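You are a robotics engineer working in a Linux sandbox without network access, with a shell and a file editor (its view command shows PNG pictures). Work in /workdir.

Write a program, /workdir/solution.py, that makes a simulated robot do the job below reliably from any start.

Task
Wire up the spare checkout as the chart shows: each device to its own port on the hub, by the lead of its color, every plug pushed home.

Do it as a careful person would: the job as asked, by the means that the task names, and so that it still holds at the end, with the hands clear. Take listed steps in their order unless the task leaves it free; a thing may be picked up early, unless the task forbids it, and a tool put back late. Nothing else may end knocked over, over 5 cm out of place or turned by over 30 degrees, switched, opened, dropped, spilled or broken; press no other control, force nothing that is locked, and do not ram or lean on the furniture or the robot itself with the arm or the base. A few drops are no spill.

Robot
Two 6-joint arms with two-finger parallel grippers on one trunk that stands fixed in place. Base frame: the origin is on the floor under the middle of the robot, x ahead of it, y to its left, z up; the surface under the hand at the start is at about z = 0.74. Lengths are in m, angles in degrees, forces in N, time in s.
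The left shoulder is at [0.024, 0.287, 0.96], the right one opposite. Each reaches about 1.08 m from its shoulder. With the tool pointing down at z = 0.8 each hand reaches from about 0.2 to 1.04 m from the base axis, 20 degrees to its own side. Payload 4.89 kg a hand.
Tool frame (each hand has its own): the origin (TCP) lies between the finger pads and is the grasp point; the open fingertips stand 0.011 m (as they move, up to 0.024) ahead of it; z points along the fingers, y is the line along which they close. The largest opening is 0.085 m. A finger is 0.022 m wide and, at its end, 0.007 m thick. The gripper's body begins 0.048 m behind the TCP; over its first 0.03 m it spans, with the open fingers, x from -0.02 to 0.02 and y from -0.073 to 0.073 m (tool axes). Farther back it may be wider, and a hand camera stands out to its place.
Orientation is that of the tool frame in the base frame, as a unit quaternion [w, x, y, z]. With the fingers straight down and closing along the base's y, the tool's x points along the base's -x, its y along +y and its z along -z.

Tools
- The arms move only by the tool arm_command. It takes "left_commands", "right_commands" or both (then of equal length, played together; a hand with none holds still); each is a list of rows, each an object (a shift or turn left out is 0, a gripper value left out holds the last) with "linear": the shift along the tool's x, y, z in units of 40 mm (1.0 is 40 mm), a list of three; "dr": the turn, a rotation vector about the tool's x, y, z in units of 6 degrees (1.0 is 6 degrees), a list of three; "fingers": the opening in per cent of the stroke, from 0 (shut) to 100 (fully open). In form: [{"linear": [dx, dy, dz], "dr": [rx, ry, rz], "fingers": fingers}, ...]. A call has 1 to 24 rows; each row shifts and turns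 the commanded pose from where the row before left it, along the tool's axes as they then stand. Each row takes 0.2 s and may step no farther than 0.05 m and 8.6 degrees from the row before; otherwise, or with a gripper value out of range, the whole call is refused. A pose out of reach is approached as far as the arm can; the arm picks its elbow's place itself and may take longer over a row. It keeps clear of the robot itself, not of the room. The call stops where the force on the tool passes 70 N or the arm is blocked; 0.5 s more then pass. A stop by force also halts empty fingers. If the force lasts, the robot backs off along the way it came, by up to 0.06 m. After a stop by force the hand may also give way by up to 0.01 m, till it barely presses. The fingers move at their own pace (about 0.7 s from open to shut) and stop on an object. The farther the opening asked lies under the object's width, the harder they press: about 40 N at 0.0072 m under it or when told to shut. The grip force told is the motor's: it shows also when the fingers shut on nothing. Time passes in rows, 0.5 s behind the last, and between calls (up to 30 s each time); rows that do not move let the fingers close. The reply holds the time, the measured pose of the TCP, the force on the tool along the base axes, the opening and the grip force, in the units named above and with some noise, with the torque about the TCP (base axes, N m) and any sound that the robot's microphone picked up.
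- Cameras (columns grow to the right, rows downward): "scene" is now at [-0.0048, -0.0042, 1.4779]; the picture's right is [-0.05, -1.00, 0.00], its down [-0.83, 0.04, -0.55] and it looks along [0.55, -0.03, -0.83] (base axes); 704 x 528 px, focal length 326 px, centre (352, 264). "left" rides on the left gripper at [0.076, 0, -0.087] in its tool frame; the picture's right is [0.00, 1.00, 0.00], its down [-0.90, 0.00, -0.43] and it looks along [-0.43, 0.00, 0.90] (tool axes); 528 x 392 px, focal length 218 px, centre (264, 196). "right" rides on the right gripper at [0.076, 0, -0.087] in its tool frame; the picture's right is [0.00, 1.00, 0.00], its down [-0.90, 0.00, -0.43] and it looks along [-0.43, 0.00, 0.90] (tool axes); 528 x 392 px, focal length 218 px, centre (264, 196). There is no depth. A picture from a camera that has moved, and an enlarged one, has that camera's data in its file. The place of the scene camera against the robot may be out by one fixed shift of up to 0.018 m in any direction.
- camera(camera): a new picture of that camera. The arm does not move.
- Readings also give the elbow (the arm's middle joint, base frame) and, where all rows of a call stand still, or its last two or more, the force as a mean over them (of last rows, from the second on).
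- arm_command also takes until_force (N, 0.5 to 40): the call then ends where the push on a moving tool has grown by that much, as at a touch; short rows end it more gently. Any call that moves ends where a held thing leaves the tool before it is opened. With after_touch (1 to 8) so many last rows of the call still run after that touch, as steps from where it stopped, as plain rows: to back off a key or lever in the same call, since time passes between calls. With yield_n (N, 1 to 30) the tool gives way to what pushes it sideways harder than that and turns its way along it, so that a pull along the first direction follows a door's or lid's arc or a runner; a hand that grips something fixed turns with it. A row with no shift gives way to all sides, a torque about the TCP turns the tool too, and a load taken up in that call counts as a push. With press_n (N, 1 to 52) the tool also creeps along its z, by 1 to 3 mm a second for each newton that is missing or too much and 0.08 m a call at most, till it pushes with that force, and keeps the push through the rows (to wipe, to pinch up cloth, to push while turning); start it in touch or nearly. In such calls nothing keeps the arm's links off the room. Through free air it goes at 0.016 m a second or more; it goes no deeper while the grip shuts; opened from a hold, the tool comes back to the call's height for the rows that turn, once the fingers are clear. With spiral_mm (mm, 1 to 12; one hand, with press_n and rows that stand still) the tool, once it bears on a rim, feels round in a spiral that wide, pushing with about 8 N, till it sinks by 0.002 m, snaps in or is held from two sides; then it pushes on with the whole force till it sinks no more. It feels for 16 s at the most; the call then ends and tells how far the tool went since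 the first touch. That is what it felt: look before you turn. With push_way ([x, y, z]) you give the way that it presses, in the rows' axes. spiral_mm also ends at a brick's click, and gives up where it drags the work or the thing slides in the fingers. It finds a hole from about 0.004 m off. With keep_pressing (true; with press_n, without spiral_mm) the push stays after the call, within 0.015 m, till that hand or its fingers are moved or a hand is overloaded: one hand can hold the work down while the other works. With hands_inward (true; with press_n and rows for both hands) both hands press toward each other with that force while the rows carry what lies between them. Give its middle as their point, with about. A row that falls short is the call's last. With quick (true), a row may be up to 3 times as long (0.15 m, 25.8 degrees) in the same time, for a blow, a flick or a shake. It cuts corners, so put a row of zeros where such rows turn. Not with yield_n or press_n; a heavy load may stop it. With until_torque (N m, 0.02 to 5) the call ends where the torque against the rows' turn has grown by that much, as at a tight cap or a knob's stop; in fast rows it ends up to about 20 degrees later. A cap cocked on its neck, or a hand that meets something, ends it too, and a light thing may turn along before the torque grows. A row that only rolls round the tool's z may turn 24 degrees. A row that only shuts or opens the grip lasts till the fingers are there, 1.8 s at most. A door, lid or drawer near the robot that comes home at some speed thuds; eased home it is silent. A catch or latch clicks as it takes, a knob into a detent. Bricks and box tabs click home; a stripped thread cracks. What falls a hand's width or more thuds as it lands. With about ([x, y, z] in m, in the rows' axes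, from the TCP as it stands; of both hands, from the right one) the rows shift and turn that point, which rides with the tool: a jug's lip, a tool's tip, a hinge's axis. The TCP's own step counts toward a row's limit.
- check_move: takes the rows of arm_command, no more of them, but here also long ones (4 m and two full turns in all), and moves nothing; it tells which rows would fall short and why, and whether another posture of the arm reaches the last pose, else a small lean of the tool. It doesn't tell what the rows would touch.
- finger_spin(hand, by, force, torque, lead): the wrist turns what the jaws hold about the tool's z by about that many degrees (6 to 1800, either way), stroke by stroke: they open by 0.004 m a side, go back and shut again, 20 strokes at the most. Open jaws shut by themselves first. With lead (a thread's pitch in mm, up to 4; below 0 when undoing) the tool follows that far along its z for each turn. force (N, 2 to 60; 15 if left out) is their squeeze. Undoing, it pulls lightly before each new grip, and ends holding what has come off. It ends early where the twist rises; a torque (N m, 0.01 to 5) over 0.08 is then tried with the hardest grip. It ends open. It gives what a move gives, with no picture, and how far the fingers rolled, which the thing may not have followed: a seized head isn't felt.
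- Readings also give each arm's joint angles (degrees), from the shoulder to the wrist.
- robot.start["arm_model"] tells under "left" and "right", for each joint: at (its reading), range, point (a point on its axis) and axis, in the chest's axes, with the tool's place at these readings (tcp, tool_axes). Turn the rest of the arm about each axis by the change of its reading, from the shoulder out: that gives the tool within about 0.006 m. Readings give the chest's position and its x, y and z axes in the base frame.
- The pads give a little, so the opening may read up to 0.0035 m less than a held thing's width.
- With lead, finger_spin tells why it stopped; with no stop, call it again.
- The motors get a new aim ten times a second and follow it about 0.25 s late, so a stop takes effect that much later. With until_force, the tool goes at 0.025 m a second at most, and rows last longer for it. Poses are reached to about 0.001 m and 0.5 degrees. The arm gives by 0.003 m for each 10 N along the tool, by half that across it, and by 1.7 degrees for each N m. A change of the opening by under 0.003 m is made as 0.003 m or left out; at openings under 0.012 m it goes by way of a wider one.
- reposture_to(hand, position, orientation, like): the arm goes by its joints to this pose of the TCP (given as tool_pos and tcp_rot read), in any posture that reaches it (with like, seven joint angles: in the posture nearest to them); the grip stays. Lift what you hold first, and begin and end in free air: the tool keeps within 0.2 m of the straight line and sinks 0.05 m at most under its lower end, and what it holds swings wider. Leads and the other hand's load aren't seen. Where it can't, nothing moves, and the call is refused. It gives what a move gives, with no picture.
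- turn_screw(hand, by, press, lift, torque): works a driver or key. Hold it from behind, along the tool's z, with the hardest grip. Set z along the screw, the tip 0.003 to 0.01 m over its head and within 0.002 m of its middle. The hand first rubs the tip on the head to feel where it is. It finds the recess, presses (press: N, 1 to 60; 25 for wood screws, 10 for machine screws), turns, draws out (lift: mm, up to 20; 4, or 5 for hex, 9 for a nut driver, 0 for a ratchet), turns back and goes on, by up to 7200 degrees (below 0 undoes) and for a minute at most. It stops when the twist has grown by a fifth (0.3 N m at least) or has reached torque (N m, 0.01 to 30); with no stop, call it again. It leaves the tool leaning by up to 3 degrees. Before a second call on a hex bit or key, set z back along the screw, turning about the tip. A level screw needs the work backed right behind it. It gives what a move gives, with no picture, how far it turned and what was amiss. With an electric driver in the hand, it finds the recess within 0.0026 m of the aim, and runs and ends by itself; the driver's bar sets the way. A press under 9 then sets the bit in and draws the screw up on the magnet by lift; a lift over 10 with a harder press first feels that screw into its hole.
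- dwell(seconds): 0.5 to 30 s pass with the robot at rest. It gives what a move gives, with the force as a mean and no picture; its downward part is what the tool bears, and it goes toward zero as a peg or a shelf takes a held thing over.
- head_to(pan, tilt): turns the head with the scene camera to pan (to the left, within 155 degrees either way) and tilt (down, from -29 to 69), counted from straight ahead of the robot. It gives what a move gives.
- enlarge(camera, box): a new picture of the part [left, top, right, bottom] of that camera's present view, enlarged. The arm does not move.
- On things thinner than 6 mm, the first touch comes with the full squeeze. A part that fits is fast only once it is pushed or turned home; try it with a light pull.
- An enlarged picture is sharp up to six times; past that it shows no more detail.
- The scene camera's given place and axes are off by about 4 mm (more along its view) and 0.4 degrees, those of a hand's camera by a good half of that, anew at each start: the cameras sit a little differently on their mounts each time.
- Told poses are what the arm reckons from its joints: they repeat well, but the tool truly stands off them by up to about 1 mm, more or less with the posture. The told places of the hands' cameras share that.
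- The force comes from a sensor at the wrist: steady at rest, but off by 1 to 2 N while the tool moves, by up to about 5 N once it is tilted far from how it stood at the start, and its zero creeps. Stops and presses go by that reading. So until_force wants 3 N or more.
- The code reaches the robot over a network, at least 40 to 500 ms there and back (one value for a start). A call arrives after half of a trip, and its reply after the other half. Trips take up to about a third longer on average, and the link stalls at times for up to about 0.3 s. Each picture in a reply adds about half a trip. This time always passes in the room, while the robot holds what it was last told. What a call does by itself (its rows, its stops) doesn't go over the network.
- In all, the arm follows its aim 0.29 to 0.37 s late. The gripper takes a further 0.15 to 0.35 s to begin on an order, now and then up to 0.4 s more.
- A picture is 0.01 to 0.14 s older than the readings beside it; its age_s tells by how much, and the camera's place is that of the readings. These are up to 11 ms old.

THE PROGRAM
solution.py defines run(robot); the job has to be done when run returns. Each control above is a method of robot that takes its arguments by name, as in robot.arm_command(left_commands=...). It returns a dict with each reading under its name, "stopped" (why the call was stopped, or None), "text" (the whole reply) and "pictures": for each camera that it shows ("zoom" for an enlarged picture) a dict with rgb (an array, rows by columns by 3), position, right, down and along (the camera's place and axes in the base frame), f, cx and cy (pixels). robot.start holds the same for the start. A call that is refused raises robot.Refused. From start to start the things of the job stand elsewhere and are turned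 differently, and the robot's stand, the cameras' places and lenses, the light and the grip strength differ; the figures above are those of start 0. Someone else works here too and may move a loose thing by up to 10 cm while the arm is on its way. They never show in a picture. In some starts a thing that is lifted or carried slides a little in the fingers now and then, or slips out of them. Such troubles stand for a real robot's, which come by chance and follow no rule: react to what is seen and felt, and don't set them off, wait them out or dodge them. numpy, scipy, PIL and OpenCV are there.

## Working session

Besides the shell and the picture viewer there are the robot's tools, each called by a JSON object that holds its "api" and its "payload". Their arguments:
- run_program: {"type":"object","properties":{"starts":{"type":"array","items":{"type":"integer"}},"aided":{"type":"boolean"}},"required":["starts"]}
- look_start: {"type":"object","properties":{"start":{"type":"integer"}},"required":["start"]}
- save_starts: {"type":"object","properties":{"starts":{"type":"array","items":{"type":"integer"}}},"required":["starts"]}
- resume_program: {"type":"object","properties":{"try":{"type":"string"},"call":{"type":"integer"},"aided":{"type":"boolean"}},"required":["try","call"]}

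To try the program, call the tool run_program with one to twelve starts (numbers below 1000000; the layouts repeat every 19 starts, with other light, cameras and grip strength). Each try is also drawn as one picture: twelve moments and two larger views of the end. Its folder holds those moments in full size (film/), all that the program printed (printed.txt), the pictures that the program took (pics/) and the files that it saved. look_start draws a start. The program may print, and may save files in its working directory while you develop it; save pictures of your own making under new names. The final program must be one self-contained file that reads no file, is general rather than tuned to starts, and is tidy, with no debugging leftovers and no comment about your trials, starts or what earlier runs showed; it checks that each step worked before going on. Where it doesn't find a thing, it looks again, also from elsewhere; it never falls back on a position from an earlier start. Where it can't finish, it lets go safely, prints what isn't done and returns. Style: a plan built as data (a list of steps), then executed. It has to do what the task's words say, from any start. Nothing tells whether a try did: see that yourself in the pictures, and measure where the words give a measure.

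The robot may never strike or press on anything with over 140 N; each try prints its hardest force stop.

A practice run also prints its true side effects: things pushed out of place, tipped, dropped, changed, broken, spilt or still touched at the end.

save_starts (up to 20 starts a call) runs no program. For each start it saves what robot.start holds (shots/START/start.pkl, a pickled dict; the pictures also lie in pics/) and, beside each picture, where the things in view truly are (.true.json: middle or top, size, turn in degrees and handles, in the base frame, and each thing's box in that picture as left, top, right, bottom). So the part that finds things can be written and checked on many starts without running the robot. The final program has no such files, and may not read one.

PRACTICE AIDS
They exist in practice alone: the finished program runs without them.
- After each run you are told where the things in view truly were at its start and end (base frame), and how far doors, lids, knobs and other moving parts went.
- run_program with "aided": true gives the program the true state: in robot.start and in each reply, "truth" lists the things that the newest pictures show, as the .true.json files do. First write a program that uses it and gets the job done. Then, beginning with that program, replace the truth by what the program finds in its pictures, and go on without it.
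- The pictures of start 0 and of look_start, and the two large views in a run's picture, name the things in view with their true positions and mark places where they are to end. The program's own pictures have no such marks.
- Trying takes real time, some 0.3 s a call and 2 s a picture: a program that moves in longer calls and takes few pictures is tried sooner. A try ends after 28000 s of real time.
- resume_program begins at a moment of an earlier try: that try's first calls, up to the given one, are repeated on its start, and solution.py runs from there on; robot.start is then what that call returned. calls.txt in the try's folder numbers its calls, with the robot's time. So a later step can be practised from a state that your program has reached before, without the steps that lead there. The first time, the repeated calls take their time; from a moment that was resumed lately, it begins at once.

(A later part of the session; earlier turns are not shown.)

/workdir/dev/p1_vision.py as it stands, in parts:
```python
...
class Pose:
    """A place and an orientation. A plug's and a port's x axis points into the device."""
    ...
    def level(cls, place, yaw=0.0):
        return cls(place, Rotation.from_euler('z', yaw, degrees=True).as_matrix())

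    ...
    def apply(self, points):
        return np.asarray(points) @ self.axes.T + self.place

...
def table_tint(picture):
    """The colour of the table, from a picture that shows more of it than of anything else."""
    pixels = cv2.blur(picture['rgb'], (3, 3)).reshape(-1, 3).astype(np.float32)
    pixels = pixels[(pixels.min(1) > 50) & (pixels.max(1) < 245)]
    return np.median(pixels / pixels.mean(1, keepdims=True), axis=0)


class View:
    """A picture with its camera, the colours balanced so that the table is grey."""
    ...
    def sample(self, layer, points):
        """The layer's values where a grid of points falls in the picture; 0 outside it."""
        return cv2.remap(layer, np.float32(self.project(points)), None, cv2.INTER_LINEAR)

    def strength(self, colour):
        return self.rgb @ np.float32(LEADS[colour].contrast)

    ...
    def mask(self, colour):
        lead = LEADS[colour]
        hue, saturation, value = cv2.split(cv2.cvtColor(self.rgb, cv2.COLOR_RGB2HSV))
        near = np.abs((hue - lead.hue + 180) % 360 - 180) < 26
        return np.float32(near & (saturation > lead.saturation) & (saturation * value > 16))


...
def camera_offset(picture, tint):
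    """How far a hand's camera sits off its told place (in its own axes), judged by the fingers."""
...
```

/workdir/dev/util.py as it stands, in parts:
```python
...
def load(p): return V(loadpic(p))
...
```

View /workdir/dev/a.png

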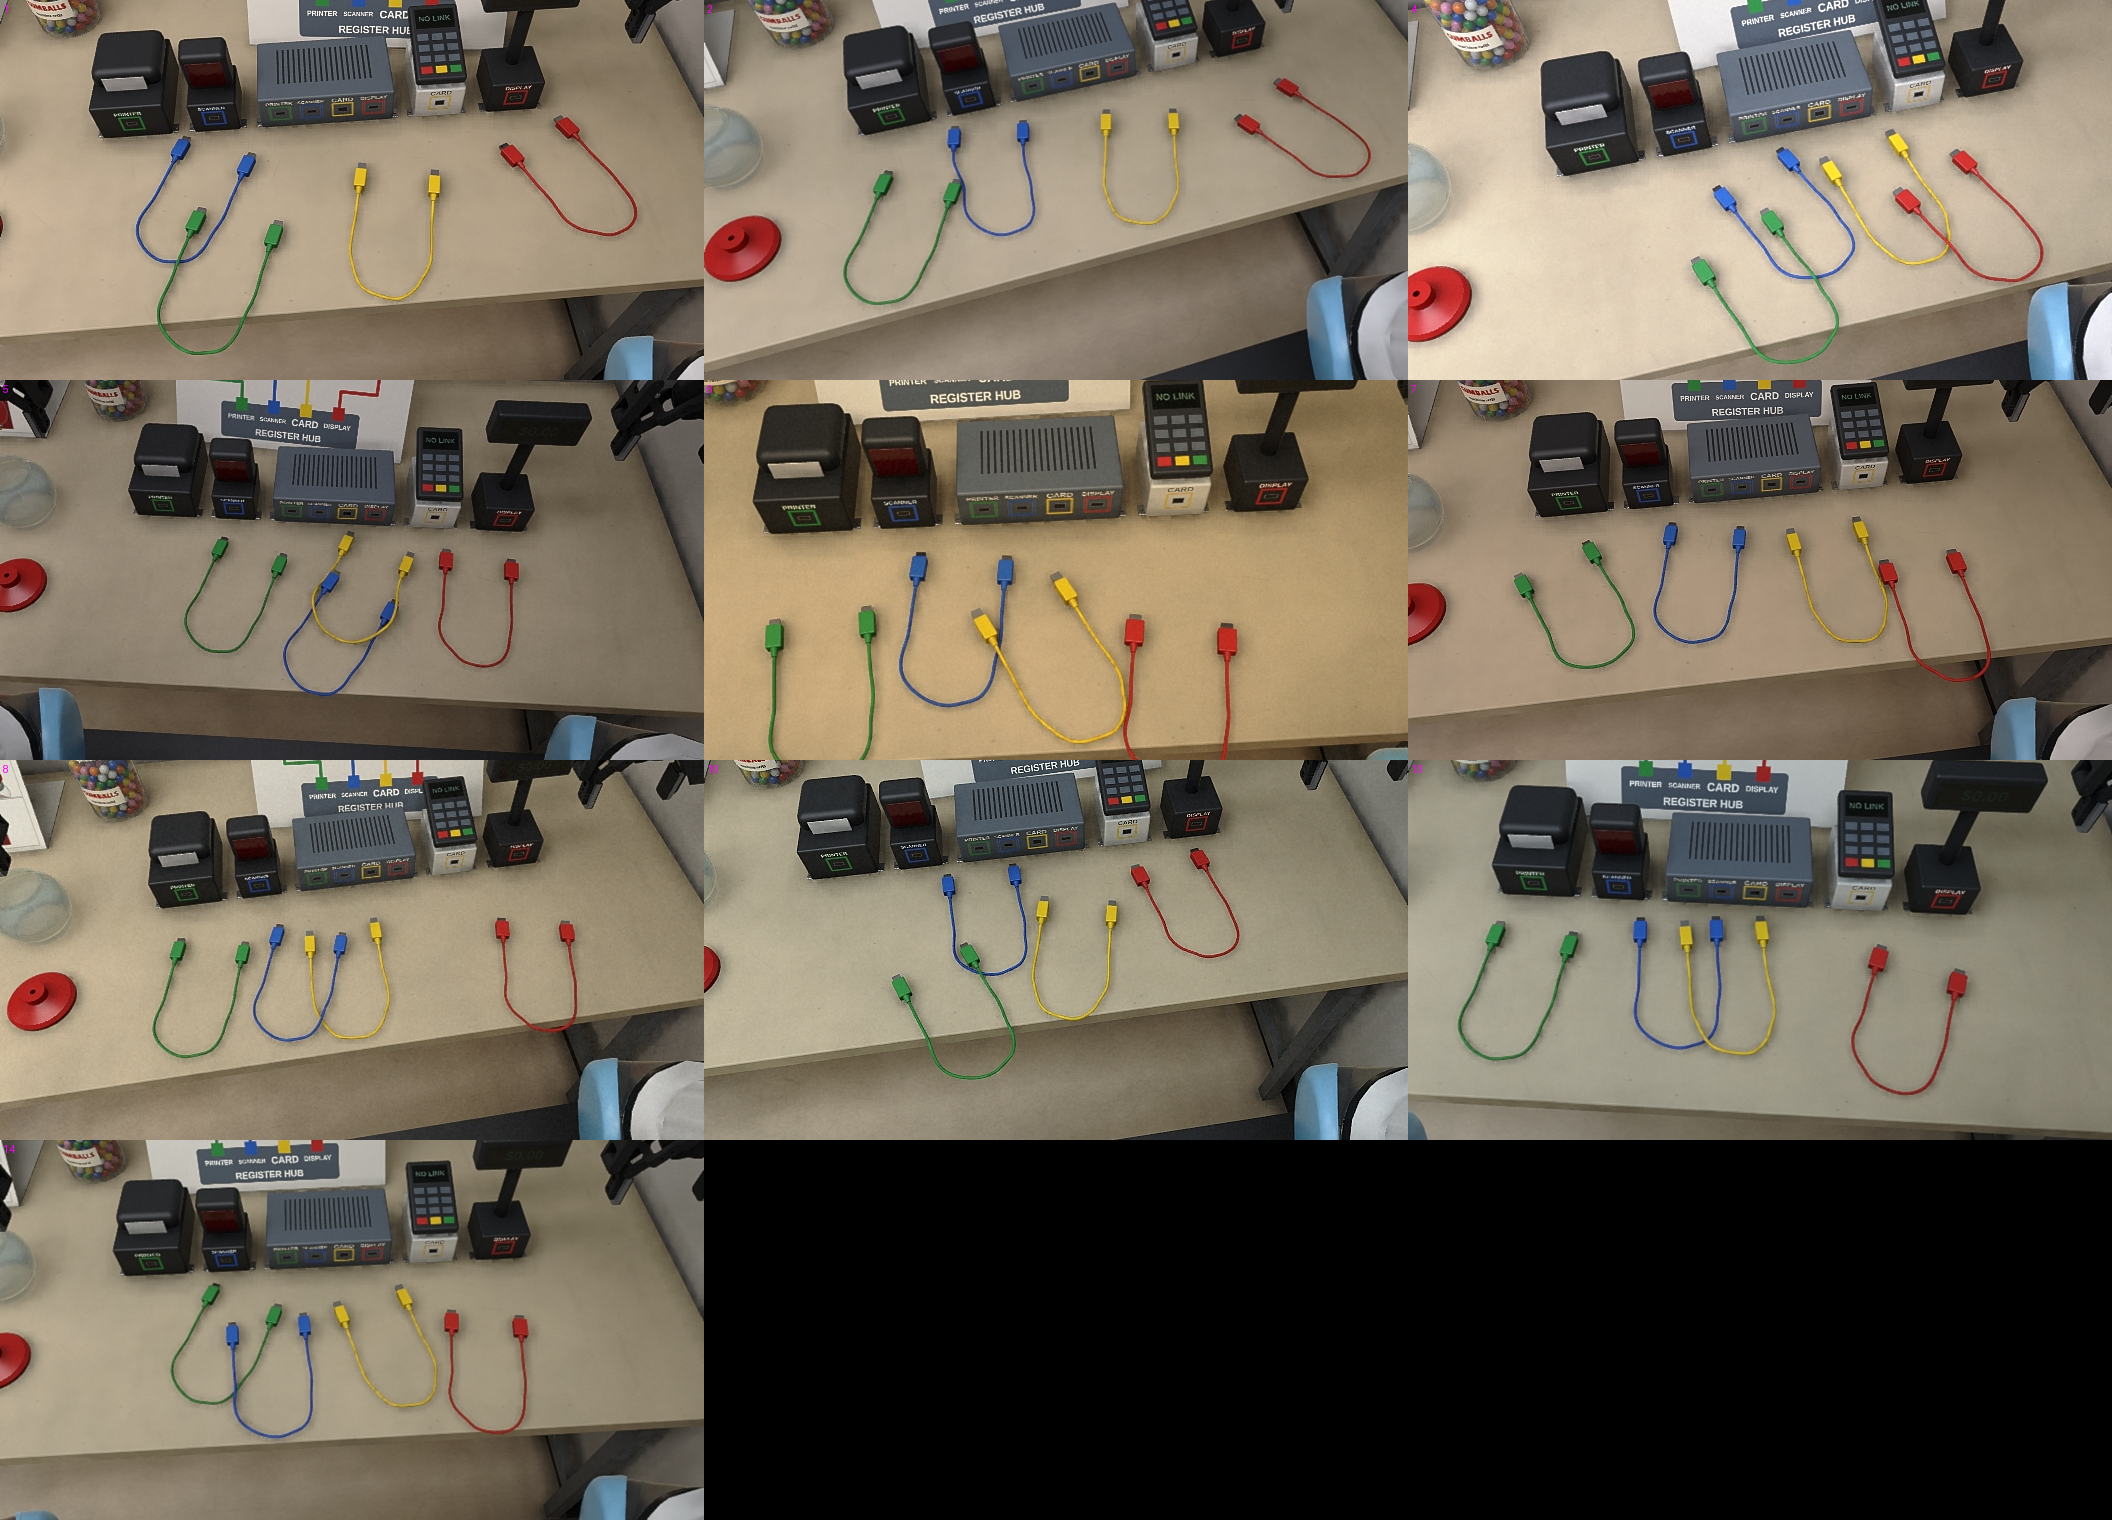

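```bash
cd /workdir; cat > dev/p2_find.py <<'E'


# ---------------------------------------------------------------- searching a picture

def level_grid(centre, half, z, spacing):
    xs, ys = (np.arange(centre[k] - half[k], centre[k] + half[k], spacing) for k in (0, 1))
    return np.stack(np.broadcast_arrays(xs[:, None], ys[None], z), axis=-1)


def peaks(score, least, apart):
    """The cells of a score map's peaks, the highest first."""
    cells = np.argwhere((score > least) & (score == ndimage.maximum_filter(score, apart)))
    found = []
    for cell in sorted(map(tuple, cells), key=lambda cell: -score[cell]):
        if all(np.hypot(*np.subtract(cell, other)) > apart / 2 for other in found):
            found.append(cell)
    return found


def find_frames(view, colour, centre, half):
    """The middles of the frames of that colour that face the robot, the clearest first."""
    grid = level_grid(centre, half, TABLE_Z + PORT_HEIGHT, 0.001)
    layer = view.strength(colour)
    sides = []
    for outward in np.array([[1, 0], [-1, 0], [0, 1], [0, -1]]):
        marks = [(FRAME_HALF - FRAME_LINE / 2) * outward + share * outward[::-1] for share in (-0.008, 0, 0.008)]
        inner, line, outer = (
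            np.mean([view.sample(layer, grid + np.r_[0, mark + step * outward]) for mark in marks], axis=0)
            for step in (-0.0045, 0, 0.0045))
        sides.append(line - np.maximum(inner, outer))
    score = np.sort(sides, axis=0)[:2].mean(0)
    return [(grid[cell], score[cell]) for cell in peaks(score, 2.0, 41)]


def plug_pattern(lead, yaw, spacing):
    """Weights that reward the colour on a plug's body and boot and punish it round about."""
    cells = np.arange(-0.036, 0.0361, spacing)
    x, y, _ = np.moveaxis(Pose.level((0, 0, 0), -yaw).apply(level_cells(cells)), -1, 0)
    outside = np.maximum(np.abs(x) - lead.body[0] / 2, np.abs(y) - lead.body[1] / 2)
    body = outside < -0.001
    cord = (x < 0) & (np.abs(y) < 0.006)
    boot = cord & (np.abs(y) < 0.002) & (outside > 0.003) & (outside < BOOT_LENGTH + 0.003)
    around = (outside > 0.003) & (outside < 0.008) & ~cord
    nose = (x > 0) & (np.abs(y) < 0.003) & (outside > 0.005) & (outside < BOOT_LENGTH + 0.003)
    return np.float32(0.75 * body / body.sum() - around / around.sum() + 0.25 * (boot / boot.sum() - nose / nose.sum()))


def level_cells(cells):
    return np.stack(np.broadcast_arrays(cells[:, None], cells[None], 0.0), axis=-1)


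def find_plugs(view, colour, centre, half):
    """The rough poses of the plugs of that colour that lie on the table, the clearest first."""
    lead, spacing = LEADS[colour], 0.001
    grid = level_grid(centre, np.add(half, 0.036), TABLE_Z + lead.body[2] / 2, spacing)
    seen = view.sample(view.mask(colour), grid)
    yaws = np.arange(-180, 180, 7.5)
    scores = np.array([cv2.filter2D(seen, -1, plug_pattern(lead, yaw, spacing), borderType=cv2.BORDER_CONSTANT)
                       for yaw in yaws])
    best, turn = scores.max(0), scores.argmax(0)
    return [(Pose.level(grid[cell], yaws[turn[cell]]), best[cell]) for cell in peaks(best, 0.3, 25)]
E
cat > dev/t5.py <<'E'
import pickle,sys,time,json
for f in ('p1_vision','p2_find','dbg'): exec(open(f'/workdir/dev/{f}.py').read())
np.set_printoptions(linewidth=200,suppress=True,precision=3)
for s in [1,2,4,5,6,7,8,10,13,14]:
    L=pickle.load(open(f'runs/007_start{s}/log.pkl','rb'))
    t=table_tint(L[1]['pic']); v=View(L[1]['pic'],t); t0=time.time()
    print('start',s,t)
    for c in LEADS:
        print('  ',c,[(int(p[0]*1e3),int(p[1]*1e3),round(float(sc),1)) for p,sc in find_frames(v,c,(.6,-.05),(.25,.5))[:4]])
    print(time.time()-t0)
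E
python dev/t5.py
```

```text
start 1 [1.126 1.014 0.86 ]
   green [(602, 51, 10.8), (600, 271, 10.7)]
   blue [(601, 152, 18.0), (602, 5, 17.7), (828, 419, 6.0), (596, -80, 3.3)]
   yellow [(603, -41, 19.7), (604, -189, 12.8), (603, -89, 9.9), (605, -306, 7.7)]
   red [(603, -89, 18.7), (605, -306, 15.0), (603, -41, 12.1), (604, -189, 8.9)]
3.2522506713867188
start 2 [1.098 1.012 0.889]
   green [(659, 171, 11.8), (659, -47, 10.4)]
   blue [(659, 48, 19.5), (659, -94, 16.5), (651, -178, 2.9), (650, -147, 2.5)]
   yellow [(659, -141, 21.7), (659, -187, 10.2), (659, -287, 9.2), (659, -404, 7.6)]
   red [(659, -187, 18.9), (659, -403, 14.2), (659, -141, 14.0), (659, -287, 7.0)]
3.120619297027588
start 4 [1.092 1.01  0.897]
   green [(566, 163, 17.8), (563, -54, 13.4)]
   blue [(565, 43, 27.5), (563, -102, 24.5), (799, 309, 5.5), (555, -155, 3.7)]
   yellow [(562, -149, 28.3), (562, -196, 14.0), (560, -295, 13.6), (559, -412, 11.8)]
   red [(562, -195, 25.0), (559, -413, 21.7), (562, -149, 18.4), (561, -295, 9.8)]
2.9007883071899414
start 5 [1.109 1.013 0.876]
   green [(565, 275, 6.7), (566, 56, 5.8)]
   blue [(566, 155, 12.6), (566, 9, 10.3), (797, 423, 4.5), (559, -75, 2.2)]
   yellow [(566, -37, 13.6), (567, -184, 7.3), (567, -84, 6.5), (567, -300, 6.2)]
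   red [(567, -301, 12.2), (567, -84, 11.3), (566, -37, 8.6), (567, -184, 5.2)]
2.9289634227752686
start 6 [1.212 1.033 0.753]
   green [(556, 255, 17.4), (553, 35, 13.9)]
   blue [(555, 135, 28.0), (553, -9, 26.2), (742, 64, 7.7), (546, -63, 5.3)]
   yellow [(553, -56, 22.8), (551, -201, 16.1), (552, -103, 15.4), (550, -317, 10.8)]
   red [(552, -102, 28.5), (550, -319, 24.9), (553, -56, 13.8), (551, -201, 11.7)]
3.00661039352417
start 7 [1.15  1.007 0.842]
   green [(611, 234, 9.3), (611, 14, 8.8)]
   blue [(611, 113, 17.4), (611, -32, 13.2), (844, 386, 4.3), (604, -87, 3.0)]
   yellow [(612, -79, 15.3), (612, -226, 11.8), (612, -127, 10.4), (613, -344, 5.6)]
   red [(612, -127, 18.0), (613, -344, 12.6), (612, -79, 8.8), (612, -226, 8.0)]
3.024280548095703
start 8 [1.118 1.024 0.855]
   green [(603, 213, 8.2), (604, -2, 6.7)]
   blue [(604, 95, 14.4), (605, -50, 11.9), (830, 360, 4.7), (597, -102, 2.3)]
   yellow [(605, -96, 15.4), (606, -242, 8.1), (605, -142, 7.0), (607, -359, 6.1)]
   red [(605, -142, 13.7), (607, -358, 13.0), (605, -96, 9.9), (606, -242, 5.9)]
2.8872902393341064
start 10 [1.086 1.032 0.881]
   green [(668, 275, 11.1), (668, 53, 10.1)]
   blue [(668, 153, 17.8), (668, 6, 17.1), (660, -79, 3.6), (660, -48, 2.3)]
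   yellow [(668, -41, 20.2), (668, -188, 15.0), (669, -87, 9.9), (669, -306, 6.5)]
   red [(668, -88, 18.4), (669, -306, 13.4), (668, -41, 12.9), (668, -188, 9.6)]
2.823671340942383
start 13 [1.058 1.029 0.912]
   green [(548, 274, 10.8), (549, 55, 8.0)]
   blue [(548, 153, 17.1), (549, 8, 15.0), (776, 419, 3.8), (542, -76, 3.5)]
   yellow [(549, -37, 21.2), (549, -84, 9.9), (550, -301, 9.5), (549, -185, 8.9)]
   red [(549, -84, 18.8), (550, -301, 18.0), (549, -37, 14.4), (549, -183, 6.7)]
2.843080997467041
start 14 [1.1   1.026 0.873]
   green [(601, 268, 8.2), (601, 49, 6.3)]
   blue [(601, 149, 14.5), (601, 3, 12.2), (829, 414, 4.9), (792, 111, 2.4)]
   yellow [(601, -43, 13.6), (601, -88, 7.8), (601, -305, 7.0), (601, -188, 6.6)]
   red [(601, -89, 14.0), (601, -305, 13.4), (601, -43, 9.1), (601, -188, 4.9)]
2.853651285171509
```

```bash
cd /workdir; python - <<'E'
s=open('dev/p2_find.py').read()
old=s[s.index("def find_frames"):s.index("def plug_pattern")]
new='''def find_frames(view, centre, half):
    """For each colour the middles of its frames that face the robot, the clearest first."""
    grid = level_grid(centre, half, TABLE_Z + PORT_HEIGHT, 0.001)
    contrasts = np.float32([lead.contrast for lead in LEADS.values()]).T
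    sides = []
    for outward in np.array([[1, 0], [-1, 0], [0, 1], [0, -1]]):
        marks = [(FRAME_HALF - FRAME_LINE / 2) * outward + share * outward[::-1] for share in (-0.008, 0, 0.008)]
        inner, line, outer = (
            np.mean([view.sample(view.rgb, grid + np.r_[0, mark + step * outward]) for mark in marks], axis=0)
            @ contrasts for step in (-0.0045, 0, 0.0045))
        sides.append(line - np.maximum(inner, outer))
    scores = np.sort(sides, axis=0)[:2].mean(0)
    found = {colour: [] for colour in LEADS}
    for cell in peaks(scores.max(2), 3.0, 41):
        found[list(LEADS)[scores[cell].argmax()]].append(grid[cell])
    return found


'''
open('dev/p2_find.py','w').write(s.replace(old,new))
E
cat > dev/t5.py <<'E'
import pickle,sys,time,json
for f in ('p1_vision','p2_find','dbg'): exec(open(f'/workdir/dev/{f}.py').read())
np.set_printoptions(linewidth=200,suppress=True,precision=3)
for s in [1,2,4,5,6,7,8,10,13,14]:
    L=pickle.load(open(f'runs/007_start{s}/log.pkl','rb'))
    T=[t for t in json.load(open(f'shots/{s}/pics/000_scene.true.json'))['things'] if 'plug' in t['name']]
    t=table_tint(L[1]['pic']); v=View(L[1]['pic'],t); t0=time.time()
    F=find_frames(v,(.6,-.05),(.25,.5)); face=np.median([p[0] for c in F for p in F[c][:2]])
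    print('start',s,{c:[(int(p[0]*1e3),int(p[1]*1e3)) for p in F[c][:3]] for c in F})
    vs=[('scene',v)]
    for i in (4,6):
        t=table_tint(L[i+1]['pic']); o,m=camera_offset(L[i+1]['pic'],t); vs.append((f"{L[i]['side']} {m:.2f}",View(L[i]['pic'],t,o)))
    for name,v in vs:
        line=''
        for c in LEADS:
            for p,sc in find_plugs(v,c,(face-.16,-.05),(.13,.42))[:4]:
                tt=min([t for t in T if t['name'].startswith(c)] or T,key=lambda t:np.linalg.norm(p.place-t['centre']))
                d=np.linalg.norm(p.place-tt['centre'])*1e3
                line+=f" {c[0]}:{sc:.2f}"+(f"/{d:.0f}/{(p.yaw-tt['yaw']-90+180)%360-180:.0f}" if d<35 else f"!!{p.place[0]-face:.2f},{p.place[1]:.2f}")
        print('   ',name,line)
E
python dev/t5.py
```

```text
start 1 {'green': [(602, 51), (600, 271)], 'blue': [(601, 152), (602, 5), (828, 419)], 'yellow': [(603, -41), (604, -189)], 'red': [(603, -89), (605, -306)]}
    scene  g:0.99/4/3 g:0.98/7/5 g:0.36!!-0.32,0.21 g:0.35!!-0.31,0.11 b:0.97/5/-0 b:0.97/6/-0 y:0.98/4/4 y:0.98/6/-3 y:0.45!!-0.27,-0.13 y:0.45!!-0.30,-0.08 r:0.97/8/-2 r:0.95/10/-2 r:0.34!!-0.18,-0.44 r:0.33!!-0.12,-0.41
    left 0.99  g:0.96/3/-2 g:0.96/3/3 g:0.34!!-0.28,0.09 g:0.33!!-0.30,0.10 b:0.98/4/-0 b:0.96/4/-0 b:0.39!!0.01,0.16 b:0.39!!0.01,0.14 y:0.99/1/-3 y:0.86/1/-3 y:0.52!!-0.18,-0.15 y:0.49!!-0.25,-0.13 r:0.77/5/118
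    right 0.99  g:0.96/2/3 b:0.90/3/7 y:0.99/1/4 y:0.96/2/4 y:0.41!!-0.29,-0.08 y:0.40!!-0.28,-0.06 r:0.98/4/-2 r:0.97/4/-2 r:0.32!!0.01,-0.32 r:0.32!!0.01,-0.29
start 2 {'green': [(659, 171), (659, -47)], 'blue': [(659, 48), (659, -94)], 'yellow': [(659, -141), (659, -287)], 'red': [(659, -187), (659, -403)]}
    scene  g:0.99/13/2 g:0.98/12/2 b:0.98/14/2 b:0.98/15/2 y:0.98/11/1 y:0.98/11/1 y:0.44!!-0.15,-0.13 y:0.41!!-0.20,-0.11 r:0.96/11/0 r:0.92/11/0 r:0.64!!-0.12,0.39 r:0.63!!-0.19,0.39
    left 0.97  g:0.99/3/2 g:0.98/3/2 g:0.48!!0.00,0.16 g:0.46!!0.00,0.18 b:0.98/5/-5 b:0.97/4/2 b:0.56!!0.00,0.03 b:0.56!!0.00,0.05 y:0.92/5/-6 y:0.73/6/-14 y:0.54!!-0.17,-0.23 y:0.52!!-0.14,-0.13 r:0.62!!-0.20,0.39 r:0.61!!-0.13,0.39 r:0.57!!-0.16,0.34 r:0.57!!-0.19,0.36
    right 0.98  g:0.91/3/2 g:0.63!!0.00,0.18 b:0.98/2/2 b:0.94/2/2 b:0.70!!-0.00,0.06 y:1.00/1/1 y:0.99/2/1 y:0.31!!-0.28,-0.16 y:0.30!!-0.28,-0.14 r:0.98/3/0 r:0.95/4/0 r:0.32!!-0.28,-0.50 r:0.32!!-0.29,-0.48
start 4 {'green': [(566, 163), (563, -54)], 'blue': [(565, 43), (563, -102), (799, 309)], 'yellow': [(562, -149), (560, -295), (674, -297)], 'red': [(562, -195), (559, -413), (361, -250)]}
    scene  g:0.99/17/2 g:0.98/18/-5 g:0.36!!-0.32,0.00 g:0.35!!-0.30,0.01 b:0.98/18/-2 b:0.98/18/-0 y:0.98/16/1 y:0.96/15/-6 y:0.44!!-0.21,-0.27 y:0.43!!-0.15,-0.27 r:0.98/15/-2 r:0.98/14/-0 r:0.85!!-0.18,0.39 r:0.63!!-0.11,0.39
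    left 0.99  g:0.91/3/2 g:0.91/1/2 g:0.59!!-0.00,0.16 g:0.54!!-0.00,0.18 b:0.94/2/-2 b:0.87/3/-0 b:0.53!!-0.00,0.05 b:0.52!!-0.00,0.03 y:0.91/2/-6 y:0.75/5/2 y:0.55!!-0.12,-0.24 r:0.68!!-0.13,0.39 r:0.66/6/127 r:0.62!!-0.18,0.34 r:0.61!!-0.14,0.35
    right 0.95  g:1.00/1/2 g:0.98/3/2 g:0.43!!-0.26,0.03 g:0.37!!-0.26,-0.09 b:0.97/2/-2 b:0.96/2/7 y:0.99/3/1 y:0.99/2/2 y:0.42!!-0.22,-0.27 y:0.41!!-0.26,-0.24 r:0.97/2/-2 r:0.96/2/-0 r:0.54!!-0.00,-0.41 r:0.31!!-0.25,-0.27
start 5 {'green': [(565, 275), (566, 56)], 'blue': [(566, 155), (566, 9), (797, 423)], 'yellow': [(566, -37), (567, -184)], 'red': [(567, -301), (567, -84)]}
    scene  g:0.98/20/0 g:0.98/20/0 b:0.97/18/-2 b:0.83/20/6 b:0.31!!-0.31,0.01 y:0.98/18/-2 y:0.97/21/5 y:0.49!!-0.14,-0.12 y:0.48!!-0.18,-0.11 r:0.98/20/0 r:0.98/20/0 r:0.35/26/166
    left 0.99  g:0.98/3/0 g:0.98/2/0 g:0.44!!-0.00,0.30 g:0.40!!-0.00,0.27 b:0.99/1/-2 b:0.98/4/-2 b:0.47!!-0.00,0.15 b:0.46!!-0.00,0.16 y:0.99/1/-2 y:0.92/1/-2 y:0.53!!-0.16,-0.12 y:0.53!!-0.16,0.00 r:0.93/4/0 r:0.40!!-0.12,-0.20 r:0.34!!-0.20,-0.18 r:0.33!!-0.18,-0.18
    right 0.95  g:0.97/2/8 g:0.41!!-0.15,0.07 g:0.39!!-0.17,0.07 b:0.97/1/-2 b:0.64/2/6 y:0.98/2/5 y:0.91/2/5 y:0.49!!-0.21,-0.00 y:0.49!!-0.17,0.00 r:0.98/3/0 r:0.96/2/0 r:0.57!!-0.00,-0.30
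start 6 {'green': [(556, 255), (553, 35)], 'blue': [(555, 135), (553, -9), (742, 64)], 'yellow': [(553, -56), (551, -201), (663, -196)], 'red': [(552, -102), (550, -319)]}
    scene  g:1.00/13/2 g:0.99/13/2 g:0.36!!-0.32,0.20 g:0.35!!-0.32,0.22 b:0.98/14/-2 b:0.98/15/-2 y:1.00/13/-4 y:0.99/14/-4 y:0.48!!-0.26,-0.11 y:0.47!!-0.23,-0.11 r:0.98/14/-5 r:0.98/13/2 r:0.40!!-0.31,-0.21 r:0.37!!-0.26,-0.11
    left 0.90  g:0.99/1/2 g:0.98/2/2 g:0.35!!-0.24,0.28 b:0.97/2/-2 b:0.97/3/-2 y:0.99/2/-4 y:0.98/1/-4 y:0.56!!-0.24,-0.09 y:0.40!!-0.25,0.01 r:0.96/3/-5 r:0.63/12/-12 r:0.41!!-0.24,-0.10 r:0.40!!-0.21,-0.11
    right 1.00  b:0.96/2/6 b:0.84/3/6 b:0.36!!-0.16,0.03 b:0.35!!-0.12,0.03 y:0.98/1/4 y:0.88/1/4 y:0.52!!-0.19,0.03 y:0.45!!-0.24,-0.10 r:0.94/1/2 r:0.94/1/2 r:0.51!!0.00,-0.30 r:0.50!!0.00,-0.32
start 7 {'green': [(611, 234), (611, 14)], 'blue': [(611, 113), (611, -32), (844, 386)], 'yellow': [(612, -79), (612, -226)], 'red': [(612, -127), (613, -344)]}
    scene  g:0.99/24/3 g:0.98/24/3 g:0.33!!-0.27,0.21 g:0.33!!-0.23,0.25 b:0.98/19/4 b:0.98/22/4 y:0.98/17/2 y:0.96/17/2 y:0.54!!-0.18,-0.22 y:0.48!!-0.27,-0.18 r:0.98/15/-3 r:0.97/16/4 r:0.43!!-0.31,-0.34 r:0.42!!-0.32,-0.25
    left 1.00  g:0.97/4/3 g:0.91/7/-4 b:0.96/5/-4 b:0.88/7/4 b:0.41!!-0.00,0.09 b:0.40!!0.00,0.11 y:0.88/2/-6 y:0.72/3/-14 y:0.66!!-0.17,-0.22 y:0.45!!-0.27,-0.19 r:0.84!!-0.14,0.39 r:0.82!!-0.19,0.40 r:0.82/5/-3
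    right 0.98  b:0.94/4/4 b:0.94/5/4 y:1.00/1/2 y:1.00/1/2 y:0.39!!-0.17,-0.23 y:0.38!!-0.19,-0.23 r:0.98/4/-3 r:0.92/4/-3 r:0.42!!0.00,-0.34
start 8 {'green': [(603, 213), (604, -2)], 'blue': [(604, 95), (605, -50), (830, 360)], 'yellow': [(605, -96), (606, -242)], 'red': [(605, -142), (607, -358)]}
    scene  g:0.99/9/4 g:0.99/8/4 b:0.97/10/3 b:0.96/10/2 y:0.98/7/4 y:0.98/9/0 y:0.41!!-0.28,-0.01 y:0.40!!-0.27,0.01 r:0.98/13/-3 r:0.97/13/-3 r:0.79!!-0.13,0.40 r:0.77!!-0.18,0.39
    left 0.98  g:0.96/3/4 g:0.94/2/-3 g:0.43!!0.00,0.20 g:0.41!!0.00,0.23 b:0.96/3/-6 b:0.92/3/3 b:0.54!!0.00,0.09 b:0.53!!0.00,0.11 y:0.99/1/-4 y:0.94/2/-8 y:0.45!!-0.23,-0.08 y:0.42!!-0.21,-0.08 r:0.87!!-0.13,0.40 r:0.80!!-0.18,0.40
    right 1.00  g:0.83/3/12 b:0.95/3/2 b:0.94/1/3 b:0.32!!-0.26,0.02 b:0.31!!-0.24,0.01 y:0.97/1/0 y:0.84/1/4 y:0.46!!-0.27,0.00 y:0.46!!-0.16,0.02 r:0.99/3/-3 r:0.97/4/-3 r:0.36!!0.00,-0.34 r:0.35!!-0.30,-0.36
start 10 {'green': [(668, 275), (668, 53)], 'blue': [(668, 153), (668, 6)], 'yellow': [(668, -41), (668, -188)], 'red': [(668, -88), (669, -306)]}
    scene  g:0.99/17/-0 g:0.98/19/0 g:0.39!!-0.31,0.04 g:0.38!!-0.31,0.14 b:0.97/24/4 b:0.97/24/-3 b:0.30!!-0.16,-0.01 b:0.30!!-0.18,-0.00 y:0.98/18/-2 y:0.97/18/-2 y:0.53!!-0.31,-0.05 y:0.52!!-0.31,-0.07 r:0.96/20/-4 r:0.94/22/-4 r:0.33!!-0.16,-0.32 r:0.33!!-0.13,-0.31
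    left 1.00  g:0.98/1/-0 g:0.98/2/0 g:0.30!!-0.30,0.03 b:0.98/6/-3 b:0.96/5/-3 b:0.68!!-0.00,0.14 b:0.59!!-0.00,0.16 y:0.98/2/-2 y:0.90/2/-2 y:0.57!!-0.32,-0.05 y:0.57!!-0.32,-0.07 r:0.91/3/-4 r:0.76/4/-11 r:0.64!!-0.00,-0.32 r:0.47!!-0.12,-0.31
    right 0.96  g:0.98/1/0 g:0.34!!-0.31,0.03 g:0.34!!-0.28,0.04 b:0.98/3/4 b:0.96/2/4 b:0.51!!-0.01,0.16 y:0.98/1/6 y:0.93/2/6 y:0.35!!-0.32,-0.05 y:0.34!!-0.28,-0.01 r:0.97/3/-4 r:0.94/3/-4 r:0.71!!-0.01,-0.30 r:0.65!!-0.00,-0.32
start 13 {'green': [(548, 274), (549, 55)], 'blue': [(548, 153), (549, 8), (776, 419)], 'yellow': [(549, -37), (549, -185)], 'red': [(549, -84), (550, -301)]}
    scene  g:0.99/6/-0 g:0.98/7/-0 b:0.98/7/4 b:0.97/6/-5 y:0.99/4/-2 y:0.99/5/2 y:0.45!!-0.23,0.00 y:0.44!!-0.23,-0.03 r:0.97/3/3 r:0.97/4/3
    left 0.93  g:0.99/2/-0 g:0.97/5/7 g:0.36!!-0.24,0.29 g:0.34!!-0.25,0.25 b:0.98/3/-5 b:0.97/4/-4 b:0.32!!-0.22,0.04 y:1.00/1/-2 y:0.93/2/2 y:0.51!!-0.10,-0.05 y:0.47!!-0.22,-0.04 r:0.94/4/-4 r:0.41!!-0.12,-0.19 r:0.38!!-0.16,-0.18 r:0.37!!-0.23,-0.16
    right 0.92  b:0.99/4/2 b:0.90/5/4 b:0.42!!-0.13,0.11 b:0.37!!-0.19,0.00 y:0.96/2/2 y:0.82/2/6 y:0.49!!-0.19,0.03 y:0.49!!-0.10,0.04 r:0.98/2/-4 r:0.97/4/3 r:0.33!!-0.24,-0.17 r:0.32!!-0.24,-0.26
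start 14 {'green': [(601, 268), (601, 49)], 'blue': [(601, 149), (601, 3), (829, 414)], 'yellow': [(601, -43), (601, -188)], 'red': [(601, -89), (601, -305)]}
    scene  g:0.97/6/-0 g:0.97/6/3 b:0.97/6/4 b:0.96/6/-4 y:0.98/3/0 y:0.98/3/0 y:0.43!!-0.22,-0.17 y:0.43!!-0.20,-0.17 r:0.98/5/2 r:0.98/4/2 r:0.35!!-0.31,-0.23 r:0.35!!-0.31,-0.25
    left 0.95  g:0.96/3/-0 g:0.95/3/3 b:0.97/4/-4 b:0.94/3/-4 b:0.35!!0.01,0.16 b:0.35!!0.01,0.14 y:0.97/2/0 y:0.81/2/-8 y:0.52!!-0.12,-0.14 y:0.49!!-0.14,-0.14 r:0.94/3/-6 r:0.40!!-0.16,-0.20 r:0.34!!-0.27,-0.18 r:0.33!!-0.24,-0.17
    right 0.96  g:0.93/2/3 g:0.65/7/-113 g:0.37!!-0.18,0.09 b:0.98/2/4 b:0.60/11/18 b:0.33!!-0.19,0.02 b:0.31!!-0.27,0.02 y:0.99/1/0 y:0.97/2/0 y:0.46!!-0.19,-0.06 y:0.46!!-0.21,-0.06 r:0.99/2/2 r:0.99/3/2 r:0.40!!-0.31,-0.22 r:0.40!!-0.31,-0.24
```

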